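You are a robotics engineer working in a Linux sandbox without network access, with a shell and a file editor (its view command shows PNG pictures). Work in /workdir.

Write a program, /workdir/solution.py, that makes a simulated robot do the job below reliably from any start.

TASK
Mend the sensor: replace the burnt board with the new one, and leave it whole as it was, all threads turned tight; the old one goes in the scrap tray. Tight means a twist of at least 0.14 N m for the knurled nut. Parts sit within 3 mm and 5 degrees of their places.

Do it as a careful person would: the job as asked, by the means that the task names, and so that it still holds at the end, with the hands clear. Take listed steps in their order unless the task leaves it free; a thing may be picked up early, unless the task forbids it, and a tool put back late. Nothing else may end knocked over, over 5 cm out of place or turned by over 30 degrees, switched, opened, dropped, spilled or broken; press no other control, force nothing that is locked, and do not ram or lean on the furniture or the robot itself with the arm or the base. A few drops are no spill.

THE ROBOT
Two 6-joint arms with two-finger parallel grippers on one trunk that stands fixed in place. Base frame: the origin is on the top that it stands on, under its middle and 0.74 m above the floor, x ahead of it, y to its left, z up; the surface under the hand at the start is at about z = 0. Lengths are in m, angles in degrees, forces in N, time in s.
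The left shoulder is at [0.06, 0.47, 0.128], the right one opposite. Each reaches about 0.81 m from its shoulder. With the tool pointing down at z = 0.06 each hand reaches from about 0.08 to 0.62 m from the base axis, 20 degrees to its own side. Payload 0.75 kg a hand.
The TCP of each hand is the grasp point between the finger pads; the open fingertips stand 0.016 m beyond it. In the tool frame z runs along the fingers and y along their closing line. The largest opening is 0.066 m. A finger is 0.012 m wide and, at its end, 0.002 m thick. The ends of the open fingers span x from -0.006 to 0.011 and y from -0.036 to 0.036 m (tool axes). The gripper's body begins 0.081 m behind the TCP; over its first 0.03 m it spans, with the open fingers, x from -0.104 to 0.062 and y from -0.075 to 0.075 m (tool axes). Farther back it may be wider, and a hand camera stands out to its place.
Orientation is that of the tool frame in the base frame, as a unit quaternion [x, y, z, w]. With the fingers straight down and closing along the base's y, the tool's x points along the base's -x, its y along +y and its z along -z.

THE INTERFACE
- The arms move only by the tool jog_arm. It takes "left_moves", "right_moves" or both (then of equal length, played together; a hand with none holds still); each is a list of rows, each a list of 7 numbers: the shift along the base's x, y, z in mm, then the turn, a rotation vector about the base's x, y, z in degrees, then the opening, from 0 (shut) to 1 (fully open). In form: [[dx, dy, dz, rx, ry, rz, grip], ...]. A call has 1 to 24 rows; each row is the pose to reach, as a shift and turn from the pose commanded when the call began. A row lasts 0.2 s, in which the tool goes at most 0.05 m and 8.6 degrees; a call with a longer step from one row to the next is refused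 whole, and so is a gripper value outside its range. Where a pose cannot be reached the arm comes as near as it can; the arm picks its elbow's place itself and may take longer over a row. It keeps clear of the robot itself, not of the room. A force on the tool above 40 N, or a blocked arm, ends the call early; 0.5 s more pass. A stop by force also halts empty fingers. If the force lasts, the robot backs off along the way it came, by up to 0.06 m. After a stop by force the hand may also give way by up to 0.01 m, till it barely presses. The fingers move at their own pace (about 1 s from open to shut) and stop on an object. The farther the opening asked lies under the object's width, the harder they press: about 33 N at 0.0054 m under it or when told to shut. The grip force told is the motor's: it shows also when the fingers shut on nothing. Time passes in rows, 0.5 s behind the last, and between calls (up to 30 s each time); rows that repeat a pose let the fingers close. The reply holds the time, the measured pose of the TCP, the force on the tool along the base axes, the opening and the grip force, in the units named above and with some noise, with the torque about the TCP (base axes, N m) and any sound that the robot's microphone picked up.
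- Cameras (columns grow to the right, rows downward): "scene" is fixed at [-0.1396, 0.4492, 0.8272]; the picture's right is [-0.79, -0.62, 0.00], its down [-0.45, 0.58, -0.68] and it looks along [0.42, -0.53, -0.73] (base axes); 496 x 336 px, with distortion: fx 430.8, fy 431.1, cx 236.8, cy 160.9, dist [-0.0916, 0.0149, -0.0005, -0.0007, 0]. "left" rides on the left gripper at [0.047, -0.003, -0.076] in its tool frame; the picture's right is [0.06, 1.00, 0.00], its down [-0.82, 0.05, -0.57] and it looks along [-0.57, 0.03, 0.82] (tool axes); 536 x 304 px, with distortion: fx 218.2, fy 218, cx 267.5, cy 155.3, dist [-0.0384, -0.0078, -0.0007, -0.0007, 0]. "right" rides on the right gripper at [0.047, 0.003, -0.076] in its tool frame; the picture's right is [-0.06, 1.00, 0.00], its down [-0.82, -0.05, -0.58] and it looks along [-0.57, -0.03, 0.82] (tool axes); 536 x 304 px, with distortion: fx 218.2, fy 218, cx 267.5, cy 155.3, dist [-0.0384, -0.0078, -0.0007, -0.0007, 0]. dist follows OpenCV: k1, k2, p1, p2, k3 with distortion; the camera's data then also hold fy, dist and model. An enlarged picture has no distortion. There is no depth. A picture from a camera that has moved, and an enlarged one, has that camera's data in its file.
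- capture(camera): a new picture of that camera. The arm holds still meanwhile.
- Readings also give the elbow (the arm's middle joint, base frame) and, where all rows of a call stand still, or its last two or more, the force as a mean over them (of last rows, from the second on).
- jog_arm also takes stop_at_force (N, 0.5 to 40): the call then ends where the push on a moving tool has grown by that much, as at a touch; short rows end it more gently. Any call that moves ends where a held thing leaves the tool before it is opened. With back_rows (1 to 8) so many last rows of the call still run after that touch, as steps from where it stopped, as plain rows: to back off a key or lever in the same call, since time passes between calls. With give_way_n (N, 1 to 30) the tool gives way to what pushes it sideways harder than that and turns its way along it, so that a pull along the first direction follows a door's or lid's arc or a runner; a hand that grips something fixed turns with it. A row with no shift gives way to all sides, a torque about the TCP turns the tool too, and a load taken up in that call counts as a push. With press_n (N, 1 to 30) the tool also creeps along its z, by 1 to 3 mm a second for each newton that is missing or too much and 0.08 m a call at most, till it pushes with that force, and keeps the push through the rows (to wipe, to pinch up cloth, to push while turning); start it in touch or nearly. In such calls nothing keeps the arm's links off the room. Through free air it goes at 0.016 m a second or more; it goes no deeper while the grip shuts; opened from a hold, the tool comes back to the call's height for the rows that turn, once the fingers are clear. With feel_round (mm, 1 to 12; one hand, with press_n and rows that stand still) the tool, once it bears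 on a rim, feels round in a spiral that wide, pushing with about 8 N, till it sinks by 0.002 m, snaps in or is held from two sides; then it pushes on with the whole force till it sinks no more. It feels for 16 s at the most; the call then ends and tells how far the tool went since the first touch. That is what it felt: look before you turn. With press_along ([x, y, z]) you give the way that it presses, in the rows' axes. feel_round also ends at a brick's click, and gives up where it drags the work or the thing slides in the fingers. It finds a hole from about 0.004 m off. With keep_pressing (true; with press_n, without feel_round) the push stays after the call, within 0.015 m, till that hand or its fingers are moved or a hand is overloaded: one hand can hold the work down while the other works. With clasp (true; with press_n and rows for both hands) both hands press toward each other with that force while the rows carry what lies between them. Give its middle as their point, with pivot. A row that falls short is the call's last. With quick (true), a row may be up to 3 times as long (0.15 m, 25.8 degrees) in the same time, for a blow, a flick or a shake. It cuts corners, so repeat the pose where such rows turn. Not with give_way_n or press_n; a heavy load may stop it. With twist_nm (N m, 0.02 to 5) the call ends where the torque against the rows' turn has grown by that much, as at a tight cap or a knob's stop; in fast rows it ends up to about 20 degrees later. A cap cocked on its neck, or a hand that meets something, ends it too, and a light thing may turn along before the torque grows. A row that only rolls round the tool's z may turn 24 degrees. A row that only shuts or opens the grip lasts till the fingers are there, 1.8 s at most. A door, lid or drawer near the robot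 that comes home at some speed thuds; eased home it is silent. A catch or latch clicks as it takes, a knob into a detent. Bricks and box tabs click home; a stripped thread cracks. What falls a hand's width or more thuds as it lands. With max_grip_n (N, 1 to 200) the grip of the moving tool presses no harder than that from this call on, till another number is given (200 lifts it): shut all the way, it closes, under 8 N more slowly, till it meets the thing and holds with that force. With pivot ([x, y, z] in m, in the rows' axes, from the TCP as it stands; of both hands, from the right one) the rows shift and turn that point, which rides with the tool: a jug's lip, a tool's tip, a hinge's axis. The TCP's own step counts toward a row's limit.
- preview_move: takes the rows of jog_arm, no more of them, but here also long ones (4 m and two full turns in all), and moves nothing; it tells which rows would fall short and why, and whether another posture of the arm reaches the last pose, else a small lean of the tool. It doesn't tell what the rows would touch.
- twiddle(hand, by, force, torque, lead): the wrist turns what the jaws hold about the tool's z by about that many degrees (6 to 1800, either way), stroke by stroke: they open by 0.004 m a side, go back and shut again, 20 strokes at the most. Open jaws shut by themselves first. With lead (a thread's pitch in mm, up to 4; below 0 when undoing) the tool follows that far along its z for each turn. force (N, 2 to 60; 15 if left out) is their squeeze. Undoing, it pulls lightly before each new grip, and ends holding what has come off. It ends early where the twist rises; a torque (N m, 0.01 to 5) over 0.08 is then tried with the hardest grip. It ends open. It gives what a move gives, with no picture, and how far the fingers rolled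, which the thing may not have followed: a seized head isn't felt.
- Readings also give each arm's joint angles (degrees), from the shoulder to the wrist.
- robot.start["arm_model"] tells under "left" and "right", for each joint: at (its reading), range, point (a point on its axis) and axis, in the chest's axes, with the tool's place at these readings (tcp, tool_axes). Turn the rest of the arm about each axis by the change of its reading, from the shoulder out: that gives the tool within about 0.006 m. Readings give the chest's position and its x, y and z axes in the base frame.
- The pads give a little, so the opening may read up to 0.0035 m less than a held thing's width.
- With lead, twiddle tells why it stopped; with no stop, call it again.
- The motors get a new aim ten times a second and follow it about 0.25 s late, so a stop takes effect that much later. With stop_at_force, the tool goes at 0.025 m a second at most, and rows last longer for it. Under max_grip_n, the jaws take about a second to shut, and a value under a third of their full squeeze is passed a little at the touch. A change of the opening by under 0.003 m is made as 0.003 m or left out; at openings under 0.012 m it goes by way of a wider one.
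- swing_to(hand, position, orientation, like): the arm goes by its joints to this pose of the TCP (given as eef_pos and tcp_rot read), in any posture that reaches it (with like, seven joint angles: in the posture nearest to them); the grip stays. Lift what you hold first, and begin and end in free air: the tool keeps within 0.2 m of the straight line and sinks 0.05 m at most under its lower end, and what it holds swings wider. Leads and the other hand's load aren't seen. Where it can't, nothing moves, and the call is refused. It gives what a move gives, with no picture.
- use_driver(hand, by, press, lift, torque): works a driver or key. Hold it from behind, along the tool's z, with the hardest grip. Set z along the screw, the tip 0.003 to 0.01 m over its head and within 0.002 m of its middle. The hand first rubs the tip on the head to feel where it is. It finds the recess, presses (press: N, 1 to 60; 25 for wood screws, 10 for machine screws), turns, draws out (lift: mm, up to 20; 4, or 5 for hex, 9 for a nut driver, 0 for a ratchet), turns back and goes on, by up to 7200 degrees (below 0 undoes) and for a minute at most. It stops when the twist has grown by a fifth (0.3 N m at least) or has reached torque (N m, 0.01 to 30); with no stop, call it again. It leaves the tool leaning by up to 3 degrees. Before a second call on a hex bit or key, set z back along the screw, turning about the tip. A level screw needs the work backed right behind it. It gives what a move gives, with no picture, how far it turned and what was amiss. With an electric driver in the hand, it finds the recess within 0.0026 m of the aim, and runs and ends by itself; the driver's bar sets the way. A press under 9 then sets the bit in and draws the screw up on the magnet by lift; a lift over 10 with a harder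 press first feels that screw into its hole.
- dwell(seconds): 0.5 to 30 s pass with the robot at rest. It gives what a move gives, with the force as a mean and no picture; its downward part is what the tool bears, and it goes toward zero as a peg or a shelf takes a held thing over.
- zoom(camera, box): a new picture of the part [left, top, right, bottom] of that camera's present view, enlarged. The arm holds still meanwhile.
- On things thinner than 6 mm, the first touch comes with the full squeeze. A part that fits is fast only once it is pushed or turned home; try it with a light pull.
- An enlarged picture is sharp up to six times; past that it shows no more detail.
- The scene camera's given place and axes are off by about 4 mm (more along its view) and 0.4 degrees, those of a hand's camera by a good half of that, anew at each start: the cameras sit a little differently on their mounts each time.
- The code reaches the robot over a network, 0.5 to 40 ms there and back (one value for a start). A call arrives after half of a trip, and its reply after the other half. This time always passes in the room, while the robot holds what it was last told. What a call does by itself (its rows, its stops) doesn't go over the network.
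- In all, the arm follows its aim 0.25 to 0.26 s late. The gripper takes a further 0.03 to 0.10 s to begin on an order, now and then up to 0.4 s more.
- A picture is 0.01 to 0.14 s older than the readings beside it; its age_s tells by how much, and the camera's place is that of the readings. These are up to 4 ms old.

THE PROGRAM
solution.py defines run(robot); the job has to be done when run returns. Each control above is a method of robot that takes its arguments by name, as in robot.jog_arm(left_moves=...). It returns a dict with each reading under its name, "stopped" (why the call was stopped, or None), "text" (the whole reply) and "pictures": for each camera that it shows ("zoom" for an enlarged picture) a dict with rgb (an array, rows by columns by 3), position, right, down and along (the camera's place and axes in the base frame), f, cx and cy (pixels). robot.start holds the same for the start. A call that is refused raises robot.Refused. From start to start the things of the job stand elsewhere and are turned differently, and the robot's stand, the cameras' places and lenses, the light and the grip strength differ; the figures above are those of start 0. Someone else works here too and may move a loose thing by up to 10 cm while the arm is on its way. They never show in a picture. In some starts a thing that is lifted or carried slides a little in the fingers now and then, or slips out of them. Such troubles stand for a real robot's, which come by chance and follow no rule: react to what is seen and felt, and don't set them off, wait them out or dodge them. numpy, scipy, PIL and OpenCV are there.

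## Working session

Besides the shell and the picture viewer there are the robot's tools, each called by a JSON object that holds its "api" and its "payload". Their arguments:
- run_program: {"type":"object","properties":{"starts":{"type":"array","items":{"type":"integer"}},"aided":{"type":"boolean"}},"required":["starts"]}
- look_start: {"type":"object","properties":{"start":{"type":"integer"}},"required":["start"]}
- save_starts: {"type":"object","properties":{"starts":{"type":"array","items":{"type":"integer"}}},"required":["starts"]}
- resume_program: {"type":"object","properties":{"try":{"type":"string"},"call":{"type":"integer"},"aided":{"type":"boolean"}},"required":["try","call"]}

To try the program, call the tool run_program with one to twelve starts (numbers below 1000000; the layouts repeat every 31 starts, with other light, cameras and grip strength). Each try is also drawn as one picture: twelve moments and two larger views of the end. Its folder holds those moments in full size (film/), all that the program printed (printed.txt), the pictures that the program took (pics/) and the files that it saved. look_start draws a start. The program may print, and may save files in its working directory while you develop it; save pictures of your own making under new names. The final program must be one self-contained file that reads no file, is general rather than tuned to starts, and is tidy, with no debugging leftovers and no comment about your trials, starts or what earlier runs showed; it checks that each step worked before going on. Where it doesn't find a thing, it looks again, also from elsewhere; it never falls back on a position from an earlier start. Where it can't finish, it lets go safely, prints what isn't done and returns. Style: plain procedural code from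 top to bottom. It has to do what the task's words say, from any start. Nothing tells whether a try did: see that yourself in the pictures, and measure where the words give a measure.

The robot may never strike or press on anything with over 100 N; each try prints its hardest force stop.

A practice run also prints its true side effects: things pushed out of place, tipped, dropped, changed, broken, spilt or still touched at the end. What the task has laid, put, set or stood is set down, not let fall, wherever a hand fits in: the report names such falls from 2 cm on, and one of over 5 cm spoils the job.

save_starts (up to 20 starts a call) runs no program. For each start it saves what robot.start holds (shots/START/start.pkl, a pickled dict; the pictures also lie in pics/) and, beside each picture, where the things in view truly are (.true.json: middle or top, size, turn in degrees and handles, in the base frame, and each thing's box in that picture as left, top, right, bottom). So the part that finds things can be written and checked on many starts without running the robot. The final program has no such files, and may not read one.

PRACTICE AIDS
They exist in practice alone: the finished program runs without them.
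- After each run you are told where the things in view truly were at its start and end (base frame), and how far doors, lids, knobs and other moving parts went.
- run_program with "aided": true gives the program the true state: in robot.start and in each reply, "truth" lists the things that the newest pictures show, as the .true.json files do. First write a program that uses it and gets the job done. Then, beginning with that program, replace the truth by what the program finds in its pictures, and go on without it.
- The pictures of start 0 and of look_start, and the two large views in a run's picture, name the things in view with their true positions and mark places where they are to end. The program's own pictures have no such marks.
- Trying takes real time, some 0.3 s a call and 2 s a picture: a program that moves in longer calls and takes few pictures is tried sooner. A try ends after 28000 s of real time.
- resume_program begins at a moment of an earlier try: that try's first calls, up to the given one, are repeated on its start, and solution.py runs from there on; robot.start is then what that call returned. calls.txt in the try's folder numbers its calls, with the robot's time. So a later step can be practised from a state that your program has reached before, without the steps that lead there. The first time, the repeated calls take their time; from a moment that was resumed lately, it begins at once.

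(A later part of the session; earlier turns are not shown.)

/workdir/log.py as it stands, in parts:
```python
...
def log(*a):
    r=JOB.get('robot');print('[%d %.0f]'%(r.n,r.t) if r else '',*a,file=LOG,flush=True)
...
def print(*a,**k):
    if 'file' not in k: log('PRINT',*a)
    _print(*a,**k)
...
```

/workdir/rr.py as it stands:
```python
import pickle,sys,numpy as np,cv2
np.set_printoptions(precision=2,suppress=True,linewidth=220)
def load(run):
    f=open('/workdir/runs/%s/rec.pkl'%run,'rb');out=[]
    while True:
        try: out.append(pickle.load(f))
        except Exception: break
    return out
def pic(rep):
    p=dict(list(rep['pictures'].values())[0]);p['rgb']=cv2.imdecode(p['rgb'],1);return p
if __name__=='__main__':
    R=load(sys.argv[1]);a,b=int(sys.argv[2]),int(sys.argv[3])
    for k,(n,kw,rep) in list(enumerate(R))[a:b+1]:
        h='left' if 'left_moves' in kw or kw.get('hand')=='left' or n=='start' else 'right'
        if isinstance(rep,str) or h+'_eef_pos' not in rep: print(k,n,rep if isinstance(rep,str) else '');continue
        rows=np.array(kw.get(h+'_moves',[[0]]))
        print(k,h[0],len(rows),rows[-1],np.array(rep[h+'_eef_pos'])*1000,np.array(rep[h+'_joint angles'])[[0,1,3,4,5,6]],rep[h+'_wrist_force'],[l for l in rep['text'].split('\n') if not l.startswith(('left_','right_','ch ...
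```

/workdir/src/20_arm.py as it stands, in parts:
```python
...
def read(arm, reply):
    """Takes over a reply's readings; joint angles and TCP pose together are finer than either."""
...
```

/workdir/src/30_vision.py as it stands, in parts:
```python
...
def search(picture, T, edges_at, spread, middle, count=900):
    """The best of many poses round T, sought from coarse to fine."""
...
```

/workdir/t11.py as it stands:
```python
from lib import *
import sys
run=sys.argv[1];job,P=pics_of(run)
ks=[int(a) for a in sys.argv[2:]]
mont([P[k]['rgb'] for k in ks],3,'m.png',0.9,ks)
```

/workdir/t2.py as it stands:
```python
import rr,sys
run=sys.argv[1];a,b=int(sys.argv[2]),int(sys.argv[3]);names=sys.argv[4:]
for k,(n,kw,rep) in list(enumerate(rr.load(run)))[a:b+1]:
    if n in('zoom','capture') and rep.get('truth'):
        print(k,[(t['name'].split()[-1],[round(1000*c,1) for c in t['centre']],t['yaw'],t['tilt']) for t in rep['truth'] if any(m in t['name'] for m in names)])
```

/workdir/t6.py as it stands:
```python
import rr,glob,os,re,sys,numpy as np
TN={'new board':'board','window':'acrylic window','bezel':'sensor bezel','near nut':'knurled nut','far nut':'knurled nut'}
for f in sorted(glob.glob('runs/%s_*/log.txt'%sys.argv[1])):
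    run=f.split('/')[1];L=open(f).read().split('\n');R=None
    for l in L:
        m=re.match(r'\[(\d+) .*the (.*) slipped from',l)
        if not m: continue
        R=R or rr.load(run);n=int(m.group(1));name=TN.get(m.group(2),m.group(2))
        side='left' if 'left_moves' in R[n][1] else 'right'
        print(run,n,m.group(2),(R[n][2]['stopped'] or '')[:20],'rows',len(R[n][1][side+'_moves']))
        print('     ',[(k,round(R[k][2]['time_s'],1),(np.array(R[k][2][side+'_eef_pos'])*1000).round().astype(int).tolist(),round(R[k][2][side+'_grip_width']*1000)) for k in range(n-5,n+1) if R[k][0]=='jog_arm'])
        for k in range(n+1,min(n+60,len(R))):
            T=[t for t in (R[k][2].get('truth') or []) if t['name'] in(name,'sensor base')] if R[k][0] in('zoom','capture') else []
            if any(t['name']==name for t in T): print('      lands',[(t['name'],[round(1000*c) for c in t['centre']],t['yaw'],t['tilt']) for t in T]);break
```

```bash
cd /workdir && grep -B55 "bezel does not go" runs/022_start23/log.txt | head -24 | grep -v "rec " | cut -c1-150; echo; grep -B14 -A60 "did not get the far nut" runs/022_start20/log.txt | grep -v "rec " | cut -c1-170; echo; grep -B12 -A8 "can't be seen how" runs/022_start0/log.txt | cut -c1-170
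```

```text
[650 720]   settle True (-0.7 0.4 2.0 0.2 0.3 -0.1)
[651 722]   go z2 (0.2 1.0 -0.6 0.1 0.2 -0.2) F(0.1 -0.7 3.6) Tz0.03 w65.9 
[652 722]   settle True (0.7 0.6 -0.7 -0.1 0.1 -0.0)
[654 724]   shut bezel (179.8 114.1 17.7) F(0.2 -2.3 -0.1) Tz-0.06 w49.0 
[655 726]   go z17 (0.5 0.9 -0.7 0.0 0.0 0.2) F(-0.1 -0.1 -5.4) Tz-0.03 w49.0 
[658 728]  glanced sensor
[661 730]   grasp True (-3.4 0.1 -17.2 -0.3 -0.1 -0.3) [(357, 50, 95, -100.0, 0)] [(357, 51, 0, -99.0, 0)]
[670 738]   settle False (2.0 -0.8 1.7 0.3 -0.0 -0.1)
[670 738]   from (361.5 53.6 104.9)
[671 740]   swing 12.7 (361.1 52.8 99.9) F(-7.7 9.3 5.9) Tz-0.01 w49.0 
[672 740]   grasp True (-3.5 0.1 -17.0 -0.3 0.1 -0.3) [(359, 49, 82, -99.0, 0)] [(357, 51, 0, -99.0, 0)]
[673 741]   go z93 (-1.9 2.6 -5.7 0.8 0.5 0.2) F(0.5 -1.7 -4.8) Tz0.03 w49.0 
[675 742]   grasp True (-3.5 0.1 -17.1 -0.2 0.2 -0.3) [(357, 51, 93, -99.0, 0)] [(357, 51, 0, -99.0, 0)]
[679 745]   settle True (-0.1 0.3 -1.0 0.0 -0.2 -0.1)
[679 745]   from (359.4 54.6 102.1)
[680 746]   swing 10.0 (360.7 54.2 99.9) F(-2.0 3.3 7.5) Tz0.01 w49.0 
[681 746]   grasp True (-3.5 0.0 -17.2 -0.1 -0.1 -0.3) [(359, 50, 82, -99.0, 1)] [(357, 51, 0, -99.0, 0)]
[682 748]   go z93 (-0.0 0.4 -3.0 0.3 0.2 -0.0) F(-0.2 -0.6 -5.3) Tz-0.01 w49.0 

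[629 775]   roll -4 wr-70 sl-1.3 (338.2 133.1 88.8) F(5.0 -2.7 10.8) Tz0.06 w17.9 
[630 776]   roll -4 wr-74 sl-1.6 (338.6 133.4 88.7) F(3.8 -2.7 9.7) Tz0.11 w17.5 
[631 777]   roll -4 wr-77 sl-2.2 (338.6 133.6 88.6) F(2.9 -2.7 8.8) Tz0.20 w17.5 
[632 778]   roll -4 wr-81 sl-2.7 (338.7 133.7 88.5) F(2.2 -2.7 9.1) Tz0.28 w17.5 
[636 781]  watch near nut True 67.1 (345.9 93.9 0.5 104.0) [(344, 94, 0, -76.0, 0)] [67, 0]
[636 781] STEP 14 screw the far nut on
[641 787]  located left far nut (343.2 280.2 -0.1 147.0) [(335, 131, 67, 165.0, 0), (335, 280, 0, -86.0, 0)]  6
[642 788]   settle True (-0.0 1.5 3.2 -0.1 0.2 0.1)
[643 789]   go z5 (-0.4 -1.8 0.2 -0.2 0.1 -0.0) F(0.3 0.3 2.8) Tz-0.05 w42.0 
[645 791]   settle True (-0.6 0.3 -0.0 0.3 0.2 -0.1)
[647 793] PRINT Trying again: the fingers did not get the far nut
[658 804]  watch far nut False 0.0 (345.8 94.2 0.6 104.3) [(344, 94, 0, -76.0, 0)] [67, 0]
[658 804]  located left sensor (345.8 94.2 0.6 104.3) [(344, 94, 0, -76.0, 0)] {'near nut': np.float64(67.1)} 6
[663 808]    cand [('0.75', '(266.2 281.3)'), ('0.42', '(355.7 121.9)')]
[667 811]  located left far nut (268.2 282.7 -0.0 -180.0) [(335, 131, 67, 165.0, 0), (266, 282, 0, 5.0, 0)]  6
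[669 813]   settle True (0.3 -0.5 3.4 -0.4 -0.1 -0.1)
[670 815]   go z5 (0.5 -0.0 0.1 0.0 -0.3 -0.0) F(0.8 -0.3 3.9) Tz0.04 w41.7 
[670 815]   settle True (0.5 -0.0 0.1 0.0 -0.3 -0.0)
[672 817]   shut far nut (268.8 282.5 21.0) F(-1.4 1.7 -0.4) Tz0.00 w18.9 
[673 818]   go z20 (1.2 -0.6 1.4 -0.2 -0.2 0.0) F(0.0 -1.2 -5.2) Tz-0.03 w18.9 
[676 821]  glanced sensor
[678 823]   grasp True (-0.3 -0.0 -21.1 0.1 0.7 0.0) [(335, 131, 67, 165.0, 0), (356, 60, 97, -29.0, 1)] [(344, 94, 0, -76.0, 0)]
[687 830]   settle False (-1.1 1.1 1.1 0.8 0.3 0.0)
[687 830]   from (354.1 58.3 108.8)
[688 832]   swing 12.1 (354.0 59.2 103.5) F(-5.0 7.8 9.6) Tz0.00 w18.9 
[689 832]   grasp True (-0.5 -0.1 -21.3 -0.4 1.0 0.0) [(335, 131, 67, 165.0, 0), (352, 60, 82, -29.0, 2)] [(344, 94, 0, -76.0, 0)]
[690 833]   go z98 (0.5 1.2 -3.2 0.5 0.1 -0.1) F(1.5 -1.1 -4.4) Tz0.00 w18.9 
[692 834]   grasp True (-0.4 -0.1 -21.3 -0.0 0.8 0.0) [(335, 131, 67, 165.0, 0), (353, 60, 93, -29.0, 2)] [(344, 94, 0, -76.0, 0)]
[699 840]   settle True (0.1 0.2 0.7 0.2 0.0 -0.1)
[699 840]   from (355.3 57.5 108.5)
[700 841]   swing 11.7 (354.7 57.1 102.6) F(-0.1 1.3 5.4) Tz-0.01 w18.9 
[701 841]   grasp True (-0.4 -0.1 -21.3 -0.4 1.0 0.0) [(335, 131, 67, 165.0, 0), (353, 57, 81, -29.0, 1)] [(344, 94, 0, -76.0, 0)]
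[702 843]   go z98 (0.2 0.1 -0.9 0.2 0.1 0.1) F(2.2 -1.7 -3.6) Tz0.00 w18.9 
[704 843]   grasp True (-0.4 -0.1 -21.3 0.0 0.8 0.0) [(335, 131, 67, 165.0, 0), (352, 58, 95, -29.0, 1)] [(344, 94, 0, -76.0, 0)]
[713 850]   settle False (0.1 -0.7 0.9 -0.4 -0.3 0.1)
[713 850]   from (354.9 57.7 108.8)
[714 852]   swing 11.9 (354.9 58.4 103.4) F(-5.0 5.9 4.3) Tz0.01 w18.9 
[715 852]   grasp True (-0.4 -0.1 -21.3 -0.2 1.0 0.0) [(335, 131, 67, 165.0, 0), (353, 59, 82, -29.0, 0)] [(344, 94, 0, -76.0, 0)]
[716 854]   go z98 (0.5 -1.3 0.4 -0.2 -0.1 -0.0) F(0.9 -1.1 -4.8) Tz0.02 w18.9 
[718 854]   grasp True (-0.5 -0.1 -21.4 -0.1 0.9 0.0) [(335, 131, 67, 165.0, 0), (354, 55, 101, -29.0, 1)] [(344, 94, 0, -76.0, 0)]
[720 857]   settle True (0.1 -0.4 0.4 -0.5 -0.2 0.2)
[720 857]   from (355.6 55.8 108.4)
[721 858]   swing 11.4 (355.5 54.9 103.2) F(-6.1 8.5 1.0) Tz0.01 w18.9 
[722 858]   grasp True (-0.5 -0.1 -21.4 -0.2 1.1 0.0) [(335, 131, 67, 165.0, 0), (354, 55, 82, -29.0, 0)] [(344, 94, 0, -76.0, 0)]
[723 860]   go z98 (0.7 -1.3 2.9 0.0 0.0 -0.0) F(1.0 -1.2 -4.3) Tz0.01 w18.9 
[725 860]   grasp True (-0.5 -0.1 -21.4 0.0 1.0 0.0) [(335, 131, 67, 165.0, 0), (353, 57, 98, -29.0, 1)] [(344, 94, 0, -76.0, 0)]
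[726 862]   settle True (-0.5 0.2 1.0 0.3 0.1 0.0)
[726 862]   from (353.4 57.1 108.9)
[727 864]   swing 12.0 (353.2 58.6 103.0) F(-1.6 2.6 9.3) Tz0.02 w18.9 
[728 864]   grasp True (-0.5 -0.1 -21.3 0.0 1.1 0.0) [(335, 131, 67, 165.0, 0), (351, 59, 82, -29.0, 1)] [(344, 94, 0, -76.0, 0)]

[609 690]    rec 0.72 n94 (-0.3 -0.6 -0.2 0.1 -0.1 -0.0) tilt 0.1
[609 690]  located left near nut (107.4 119.6 -0.3 98.1) [(106, 119, 0, 162.0, 0), (298, 71, 0, -128.0, 0)]  5
[611 692]   settle True (0.4 -1.2 1.2 0.2 -0.2 0.1)
[612 693]   go z5 (0.7 0.3 -0.5 -0.2 -0.0 0.1) F(0.7 -1.6 3.7) Tz-0.04 w42.2 
[612 693]   settle True (0.7 0.3 -0.5 -0.2 -0.0 0.1)
[614 695]   shut near nut (108.5 119.7 20.1) F(-0.5 -1.3 0.7) Tz0.03 w17.5 
[615 696]   go z19 (0.6 0.3 -2.4 -0.1 -0.1 -0.0) F(-1.0 0.5 -6.0) Tz0.07 w17.5 
[618 700]    rec 0.83 n391 (0.8 1.8 -0.8 0.3 -0.9 -0.1) tilt 0.9
[618 700]  glanced sensor
[620 701]    rec 0.42 n60 (-0.6 -0.2 -0.3 -0.1 0.8 0.0) tilt 0.7
[620 701]    rec 0.42 n60 (-0.8 -0.2 -0.5 0.1 1.1 0.0) tilt 1.0
[620 701]   grasp False (0.1 -0.0 -20.4 -0.1 -0.3 -0.5) [(206, 98, 94, 126.0, 0), (298, 71, 0, -128.0, 0)] [(186, 66, 0, -121.0, 0)]
[620 701] PRINT Trying again: it can't be seen how the near nut sits in the fingers
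[622 703]   go z105 (-0.0 -0.6 -0.7 0.2 0.1 -0.0) F(0.9 -1.1 -4.4) Tz0.01 w17.5 
[622 703]  spot near nut (220.0 180.0 118.9)
[625 707]    rec 0.71 n60 (-0.8 -0.2 -0.5 0.3 1.0 0.0) tilt 1.1
[625 707]   grasp True (-0.7 -0.2 -20.9 0.2 0.8 -0.5) [(217, 181, 40, -173.0, 1), (298, 71, 0, -128.0, 0)] [(186, 66, 0, -121.0, 0)]
[627 710]   go z3 (0.1 -0.8 1.8 0.0 0.2 0.1) F(-1.1 4.2 14.6) Tz-0.05 w17.5 
[633 717]    rec 0.80 n677 (0.3 1.1 0.0 0.7 -0.3 -0.0) tilt 0.8
[633 717]    rec 0.71 n709 (0.1 1.1 0.7 0.8 1.0 -0.0) tilt 1.3
[635 718]    rec 0.82 n670 (1.0 0.6 0.5 0.7 -0.9 0.0) tilt 1.2
```

```bash
cd /workdir && awk '/burnt board slipped/,/\[399 /' runs/022_start9/log.txt | cut -c1-170 | head -50; python3 t2.py 022_start9 316 330 burnt lamp base; python3 t11.py 022_start9 $(python3 - <<'E'
import rr
R=rr.load('022_start9')
print(*[k for k in range(316,360) if R[k][0] in('zoom','capture')][2:8])
E
)
```

```text
[316 433] PRINT Trying again: the burnt board slipped from the fingers
[319 434]    rec 0.80 n437 (-1.2 0.4 -2.2 0.5 0.8 0.2) tilt 1.0
[319 434]    rec 0.53 n670 (-1.2 0.4 -2.2 0.5 0.9 0.2) tilt 1.0
[321 436]    rec 0.82 n437 (-0.1 -0.2 2.6 -0.2 -0.7 -0.0) tilt 0.7
[321 436]    rec 0.54 n669 (-0.1 -0.2 2.6 -0.1 -0.7 -0.1) tilt 0.7
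[321 436]    rec 0.14 n263 (-0.6 0.1 4.2 -0.0 1.6 0.0) tilt 1.6
[321 436]  located left sensor (146.3 138.4 0.4 41.9) [(142, 142, 0, -139.0, 0)] {} 0
[323 437]    rec 0.41 n267 (12.1 -19.4 1.5 -0.2 0.9 -0.7) tilt 0.9
[325 440]    cand [('0.72', '(217.9 48.0)')]
[326 444]   go z110 (-4.4 0.4 -5.1 0.7 0.2 0.1) F(-4.1 8.0 -1.5) Tz0.00 w65.5 
[327 444]    rec 0.61 n265 (-0.5 4.6 10.8 -0.5 1.5 1.5) tilt 1.5
[336 453]    cand [('0.60', '(218.8 52.3)')]
[336 453]    cand [('0.67', '(216.1 52.6)'), ('0.35', '(244.7 78.2)')]
[336 453]    cand [('0.62', '(216.5 50.6)'), ('0.31', '(243.1 75.6)')]
[339 463]    rec 0.88 n265 (-0.1 -0.6 15.1 -0.2 -0.1 -0.2) tilt 0.2
[349 475]   go z265 (-5.2 3.7 3.4 -0.1 -1.0 0.3) F(1.3 -0.3 -3.8) Tz0.02 w65.5 
[358 484]    cand [('0.56', '(214.7 52.1)')]
[358 484]    cand [('0.66', '(214.9 52.0)')]
[358 484]    cand [('0.56', '(216.7 52.0)'), ('0.34', '(246.8 50.1)')]
[358 484]    cand [('0.41', '(220.7 45.3)')]
[358 484]    cand [('0.55', '(219.8 46.4)')]
[358 484] PRINT Trying again: the burnt board is not where it was
[363 502]   go z110 (-4.7 -4.2 -5.5 0.7 -0.0 -0.2) F(-3.9 7.9 -2.6) Tz0.01 w65.5 
[364 502]    rec 0.87 n264 (1.1 -1.1 15.4 -0.1 -0.1 0.0) tilt 0.2
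[366 505]    cand [('0.64', '(216.1 50.8)')]
[368 509]    rec 0.78 n265 (0.0 0.5 12.6 0.3 1.1 -0.3) tilt 1.2
[377 518]    cand [('0.60', '(217.4 53.1)')]
[377 518]    cand [('0.67', '(215.5 52.8)')]
[377 518]    cand [('0.70', '(215.4 51.3)')]
[377 518]    cand [('0.61', '(217.1 51.0)')]
[380 529]    rec 0.89 n265 (1.4 -0.3 15.1 -0.2 -0.1 -0.4) tilt 0.2
[390 541]   go z265 (6.1 0.5 2.5 -0.1 -0.4 0.3) F(-4.2 -0.1 -6.2) Tz-0.01 w65.5 
[399 551]    cand [('0.68', '(219.2 51.0)'), ('0.34', '(248.8 80.5)')]
319 [('base', [142.0, 142.0, 41.0], -139.0, 0), ('frame', [215.0, 31.0, 7.0], -41.0, 0), ('board', [211.0, 54.0, 22.0], -138.0, 0)]
321 [('base', [142.0, 142.0, 41.0], -139.0, 0), ('frame', [215.0, 31.0, 7.0], -41.0, 0), ('board', [211.0, 54.0, 22.0], -138.0, 0)]
323 [('base', [142.0, 142.0, 41.0], -139.0, 0), ('frame', [215.0, 31.0, 7.0], -41.0, 0), ('board', [211.0, 54.0, 22.0], -138.0, 0)]
325 [('base', [142.0, 142.0, 41.0], -139.0, 0), ('frame', [215.0, 31.0, 7.0], -41.0, 0), ('board', [211.0, 54.0, 22.0], -138.0, 0)]
327 [('base', [142.0, 142.0, 41.0], -139.0, 0), ('frame', [215.0, 31.0, 7.0], -41.0, 0), ('board', [211.0, 54.0, 22.0], -138.0, 0)]
330 [('base', [142.0, 142.0, 41.0], -139.0, 0), ('frame', [215.0, 31.0, 7.0], -41.0, 0), ('board', [211.0, 54.0, 22.0], -138.0, 0)]
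```

View /workdir/m.png

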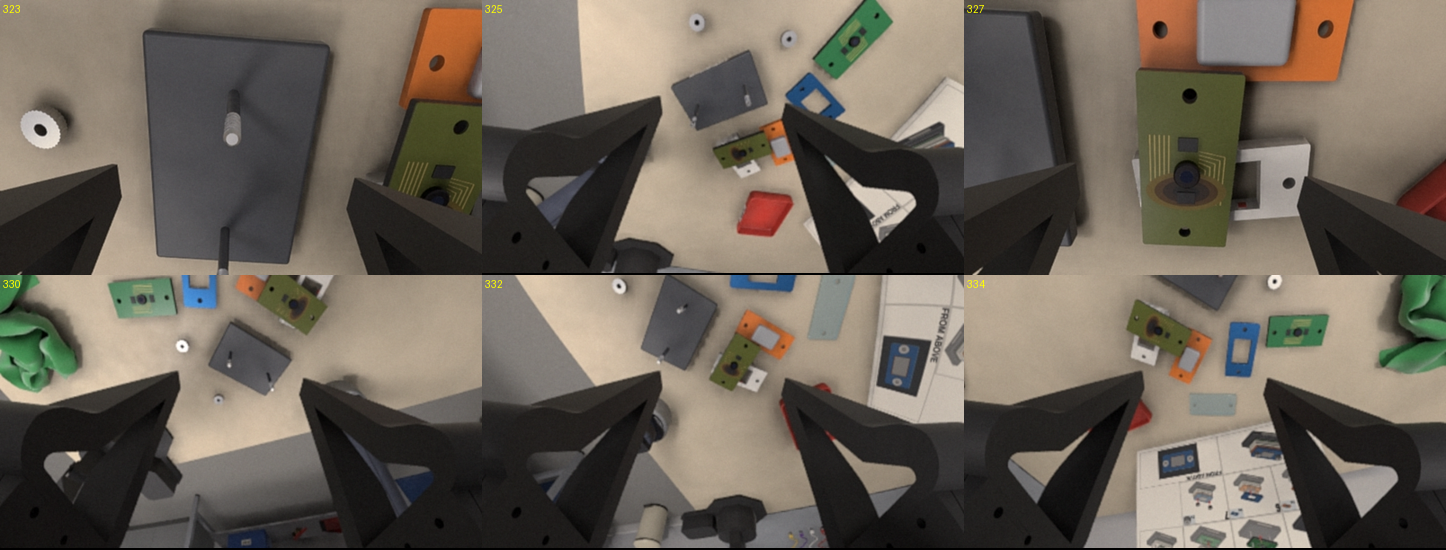

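```bash
cd /workdir && for r in 014 015 016 017 018 020 021; do python3 t6.py $r 2>/dev/null| cut -c1-220; done; ls runs | tr '\n' ' '
```

```text
021_start1 258 bezel stopped in row 7 (le rows 7
      [(253, 323.2, [233, 73, 81], 66), (254, 323.9, [232, 75, 80], 66), (255, 324.6, [232, 74, 79], 66), (256, 325.4, [231, 74, 79], 66), (257, 326.8, [231, 74, 79], 49), (258, 329.6, [231, 73, 108], 0)]
      lands [('sensor base', [231, 63, 41], -71.0, 0), ('sensor bezel', [230, 63, 63], -71.0, 0)]
021_start13 588 new board stopped in row 4 (ri rows 4
      [(583, 765.2, [209, 40, 12], 66), (584, 766.0, [208, 39, 14], 66), (585, 766.7, [208, 39, 12], 66), (586, 768.1, [208, 39, 12], 49), (587, 769.4, [206, 37, 16], 49), (588, 771.4, [206, 37, 106], 0)]
      lands [('sensor base', [288, -71, 41], -45.0, 0), ('board', [207, 34, 8], -78.0, 0)]
021_start13 802 bezel stopped in row 4 (ri rows 4
      [(797, 987.9, [148, -54, 12], 66), (798, 988.6, [148, -53, 13], 66), (799, 989.4, [148, -52, 13], 66), (800, 991.0, [148, -53, 13], 49), (801, 992.4, [148, -54, 26], 49), (802, 994.5, [149, -54, 116], 0)]
      lands [('sensor base', [288, -71, 41], -45.0, 0), ('sensor bezel', [145, -52, 4], -94.0, 0)]
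021_start23 534 gel carrier stopped in row 6 (le rows 7
      [(529, 587.9, [350, 56, 69], 66), (530, 588.6, [351, 56, 68], 66), (531, 590.4, [351, 56, 68], 43), (532, 592.8, [351, 55, 100], 43), (533, 593.5, [351, 54, 115], 43), (534, 595.5, [213, 6, 115], 0)]
      lands [('sensor base', [349, 50, 41], -108.0, 0), ('gel carrier', [265, 19, 10], -113.0, 0)]
021_start26 532 gel carrier stopped in row 1 (ri rows 7
      [(527, 638.0, [268, -404, 18], 66), (528, 638.7, [268, -404, 18], 66), (529, 640.6, [268, -404, 18], 43), (530, 641.9, [271, -403, 35], 43), (531, 643.0, [270, -400, 120], 40), (532, 644.1, [268, -397, 122], 0)]
      lands [('sensor base', [120, -157, 41], -144.0, 0), ('gel carrier', [269, -394, 10], -161.0, 0)]
021_start7 377 gel carrier stopped in row 1 (le rows 8
      [(372, 454.3, [330, 32, 70], 66), (373, 455.1, [330, 32, 70], 66), (374, 456.9, [330, 32, 70], 43), (375, 459.1, [330, 31, 103], 43), (376, 459.8, [330, 30, 116], 44), (377, 460.8, [330, 32, 121], 0)]
      lands [('sensor base', [329, 28, 41], -90.0, 0), ('gel carrier', [329, 28, 61], -90.0, 0)]
002_start1 004_start9 005_start9 006_start0 007_start0 008_start10 008_start3 008_start5 009_start0 010_start0 011_start0 012_start0 013_start14 013_start16 013_start23 013_start25 014_start0 015_start0 015_start13 015_start14 015_start16 015_start17 015_start2 015_start20 015_start23 015_start25 015_start26 015_start27 015_start30 016_start0 016_start13 016_start14 016_start16 016_start2 016_start20 016_start23 016_start26 016_start4 016_start8 017_start13 018_start13 018_start16 019_start13 019_start16 019_start4 020_start13 020_start4 021_start0 021_start1 021_start13 021_start16 021_start23 021_start26 021_start29 021_start3 021_start5 021_start7 022_start0 022_start13 022_start16 022_start17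 022_start2 022_start20 022_start22 022_start23 022_start25 022_start29 022_start7 022_start9 023_start7 024_start7 025_start7 
```

```bash
cd /workdir && grep -i "slip\|left the" runs/01[3-8]*/printed.txt runs/020*/printed.txt | cut -c1-140 | head -20; python3 - <<'E'
import rr,glob,numpy as np
for f in sorted(glob.glob('runs/01[3-8]_*')+glob.glob('runs/020_*')):
    try: R=rr.load(f[5:])
    except Exception as e: continue
    for k,(n,kw,rep) in enumerate(R):
        if isinstance(rep,dict) and 'left the tool' in (rep.get('stopped') or ''):
            s='left' if 'left_moves' in kw else 'right'
            print(f,k,[round(R[j][2][s+'_grip_width']*1000) for j in range(k-4,k+1) if R[j][0]=='jog_arm'],rep[s+'_eef_pos'])
E
grep -B12 "did not get the far nut" runs/022_start20/log.txt | cut -c1-150; python3 t11.py 022_start20 639 641 652 663 665 667;  python3 t2.py 022_start20 636 667 nut
```

```text
runs/013_start25/printed.txt:[23] rolled t34 [ -11.5   -2.3   -0.3   -0.7   -1.  -155.7] sl [-1.6  0.3 -0.3 -0.1 -0.7  0. ] F [-0. -1.  2.] 
runs/013_start25/printed.txt:    ['stopped in row 10 (right hand): the held thing left the tool; the commanded pose is now the measured one'
runs/013_start25/printed.txt:[33] rolled t54 [  -0.2   -6.6    0.8   -2.9   -2.5 -114.1] sl [ 0.2 -0.7  1.3 -0.1 -3.7 -0. ] F [-0. -2. -0.] 
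runs/013_start25/printed.txt:    ['stopped in row 8 (right hand): the held thing left the tool; the commanded pose is now the measured one']
runs/014_start0/printed.txt:[275] up t521 [ -2.   -2.1 -11.8   0.7   0.2  -0.2] sl [-0.4 -0.1  0.4  0.2  0.7 -0.4] F [-0.  2. -1.] Tz 0.01 w
runs/013_start25 23 [32, 32, 32, 32, 0] [0.1104, -0.1079, 0.0869]
runs/013_start25 33 [32, 32, 32, 32, 0] [0.1649, -0.05, 0.0882]
runs/014_start0 275 [64, 64, 64, 50, 17] [0.1839, 0.0718, 0.0943]
[631 777]   roll -4 wr-77 sl-2.2 (338.6 133.6 88.6) F(2.9 -2.7 8.8) Tz0.20 w17.5 
[632 778]   roll -4 wr-81 sl-2.7 (338.7 133.7 88.5) F(2.2 -2.7 9.1) Tz0.28 w17.5 
[636 781]    rec 0.84 n409 (-0.5 -0.7 0.0 -0.6 0.0 -0.1) tilt 0.6
[636 781]    rec 0.83 n94 (-0.0 -0.0 0.1 0.0 0.0 -0.0) tilt 0.6
[636 781]  watch near nut True 67.1 (345.9 93.9 0.5 104.0) [(344, 94, 0, -76.0, 0)] [67, 0]
[636 781] STEP 14 screw the far nut on
[639 786]    rec 0.91 n96 (-0.3 0.1 0.5 0.5 -0.2 0.0) tilt 0.5
[641 787]    rec 0.84 n94 (3.4 2.3 -0.6 0.3 0.2 0.0) tilt 0.3
[641 787]  located left far nut (343.2 280.2 -0.1 147.0) [(335, 131, 67, 165.0, 0), (335, 280, 0, -86.0, 0)]  6
[642 788]   settle True (-0.0 1.5 3.2 -0.1 0.2 0.1)
[643 789]   go z5 (-0.4 -1.8 0.2 -0.2 0.1 -0.0) F(0.3 0.3 2.8) Tz-0.05 w42.0 
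[645 791]   settle True (-0.6 0.3 -0.0 0.3 0.2 -0.1)
[647 793] PRINT Trying again: the fingers did not get the far nut
636 [('nut', [335.0, 131.0, 73.0], 165.0, 0), ('nut', [345.0, 280.0, 7.0], -86.0, 0)]
639 [('nut', [335.0, 131.0, 73.0], 165.0, 0), ('nut', [345.0, 280.0, 7.0], -86.0, 0)]
641 [('nut', [335.0, 131.0, 73.0], 165.0, 0), ('nut', [335.0, 280.0, 7.0], -86.0, 0)]
652 [('nut', [335.0, 131.0, 73.0], 165.0, 0), ('nut', [266.0, 282.0, 7.0], 5.0, 0)]
654 [('nut', [335.0, 131.0, 73.0], 165.0, 0), ('nut', [266.0, 282.0, 7.0], 5.0, 0)]
658 [('nut', [335.0, 131.0, 73.0], 165.0, 0), ('nut', [266.0, 282.0, 7.0], 5.0, 0)]
661 [('nut', [335.0, 131.0, 73.0], 165.0, 0), ('nut', [266.0, 282.0, 7.0], 5.0, 0)]
663 [('nut', [335.0, 131.0, 73.0], 165.0, 0), ('nut', [266.0, 282.0, 7.0], 5.0, 0)]
665 [('nut', [335.0, 131.0, 73.0], 165.0, 0), ('nut', [266.0, 282.0, 7.0], 5.0, 0)]
667 [('nut', [335.0, 131.0, 73.0], 165.0, 0), ('nut', [266.0, 282.0, 7.0], 5.0, 0)]
```

View /workdir/m.png

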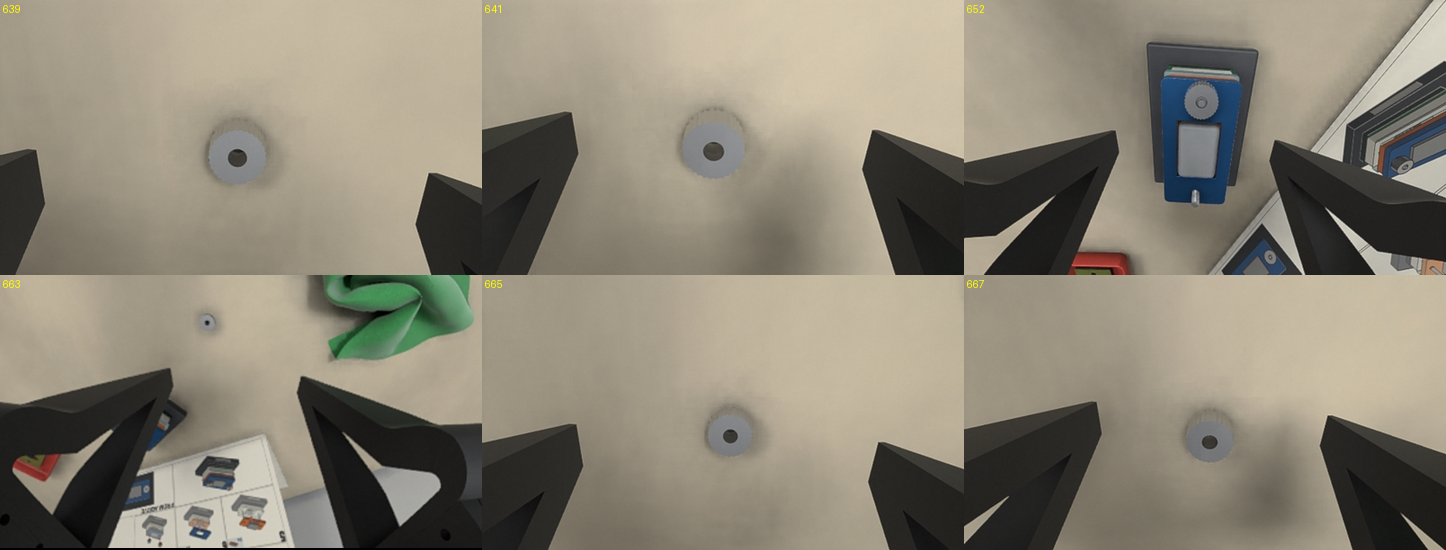

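```bash
cd /workdir && python3 - <<'E'
import glob,re,numpy as np
for f in sorted(glob.glob('runs/022_*/log.txt')):
    L=open(f).read().split('\n');E={}
    for l in L:
        if 'STEP' in l: step=int(l.split('STEP')[1].split()[0])
        m=re.search(r'watch (\w+) nut True ([\d.]+) .*\] \[(.*)\]$',l)
        if m:
            z=[int(v) for v in m.group(3).split(',') if v.strip()];z=[v for v in z if v>60]
            if z: E.setdefault(step,[]).append(float(m.group(2))-max(z))
    print(f[5:-8],*['%d: %.1f±%.1f last %.1f |'%(k,np.mean(v),np.std(v),v[-1]) for k,v in E.items()])
E
grep -c "swing " runs/022_*/log.txt; grep -h "swing " runs/022_*/log.txt | wc -l
```

```text
022_start0 1: 0.1±0.3 last 0.3 | 2: 0.2±0.3 last 0.4 | 13: 0.2±0.7 last 0.1 | 14: -0.5±0.3 last -0.6 | 15: 1.0±0.4 last 0.4 |
022_start13 1: 0.5±0.3 last 0.9 | 2: 0.4±0.3 last 0.8 | 13: -0.0±0.4 last 1.1 | 14: -0.7±0.4 last -0.3 | 15: -0.5±0.1 last -0.4 |
022_start16 1: 0.1±0.3 last 0.5 | 2: 0.1±0.3 last 0.4 | 13: 0.8±0.8 last 0.8 | 14: -0.4±0.2 last -0.3 | 15: 0.7±0.4 last 0.1 |
022_start17 1: 0.2±0.3 last 0.4 | 2: 0.1±0.3 last 0.4 | 13: 1.4±0.3 last 1.4 | 14: 0.2±0.2 last 0.3 | 15: 0.9±0.2 last 0.6 |
022_start2 1: 0.7±0.4 last 1.1 | 2: 0.1±0.3 last 0.4 | 13: 1.4±1.4 last 1.0 | 14: 0.6±1.0 last 1.2 | 15: 1.3±1.4 last 2.5 |
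022_start20 1: 0.4±0.4 last 0.8 | 2: 0.7±0.3 last 0.9 | 13: 0.0±0.3 last 0.1 | 14: 0.1±0.8 last 0.0 | 15: 0.0±0.1 last 0.1 |
022_start22 1: 0.0±0.3 last -0.2 | 2: 0.3±0.3 last 0.7 | 13: 1.2±1.1 last 0.1 | 14: -0.0±0.6 last -0.4 | 15: 1.0±0.2 last 1.3 |
022_start23 1: 0.0±0.3 last 0.2 | 2: 1.2±0.7 last 1.9 | 13: 0.3±0.3 last -0.4 | 14: -0.5±1.3 last 0.6 | 15: 1.2±0.4 last 0.6 |
022_start25 1: 1.1±0.4 last 1.5 | 2: 0.3±0.3 last 0.5 | 13: 1.2±1.0 last 0.4 | 14: -0.1±0.4 last 0.0 | 15: 1.9±0.6 last 1.1 |
022_start29 1: 0.4±0.3 last 0.7 | 2: 0.7±0.3 last 0.9 | 13: 1.1±0.4 last 1.2 | 14: -0.0±0.8 last 0.4 | 15: 1.0±0.4 last 0.5 |
022_start7 1: 0.2±0.3 last 0.5 | 2: 1.1±0.2 last 1.2 |
022_start9 1: 0.1±0.3 last 0.4 | 2: 0.3±0.3 last 0.6 |
runs/022_start0/log.txt:10
runs/022_start13/log.txt:11
runs/022_start16/log.txt:10
runs/022_start17/log.txt:10
runs/022_start2/log.txt:8
runs/022_start20/log.txt:14
runs/022_start22/log.txt:8
runs/022_start23/log.txt:15
runs/022_start25/log.txt:8
runs/022_start29/log.txt:8
runs/022_start7/log.txt:0
runs/022_start9/log.txt:0
102
```

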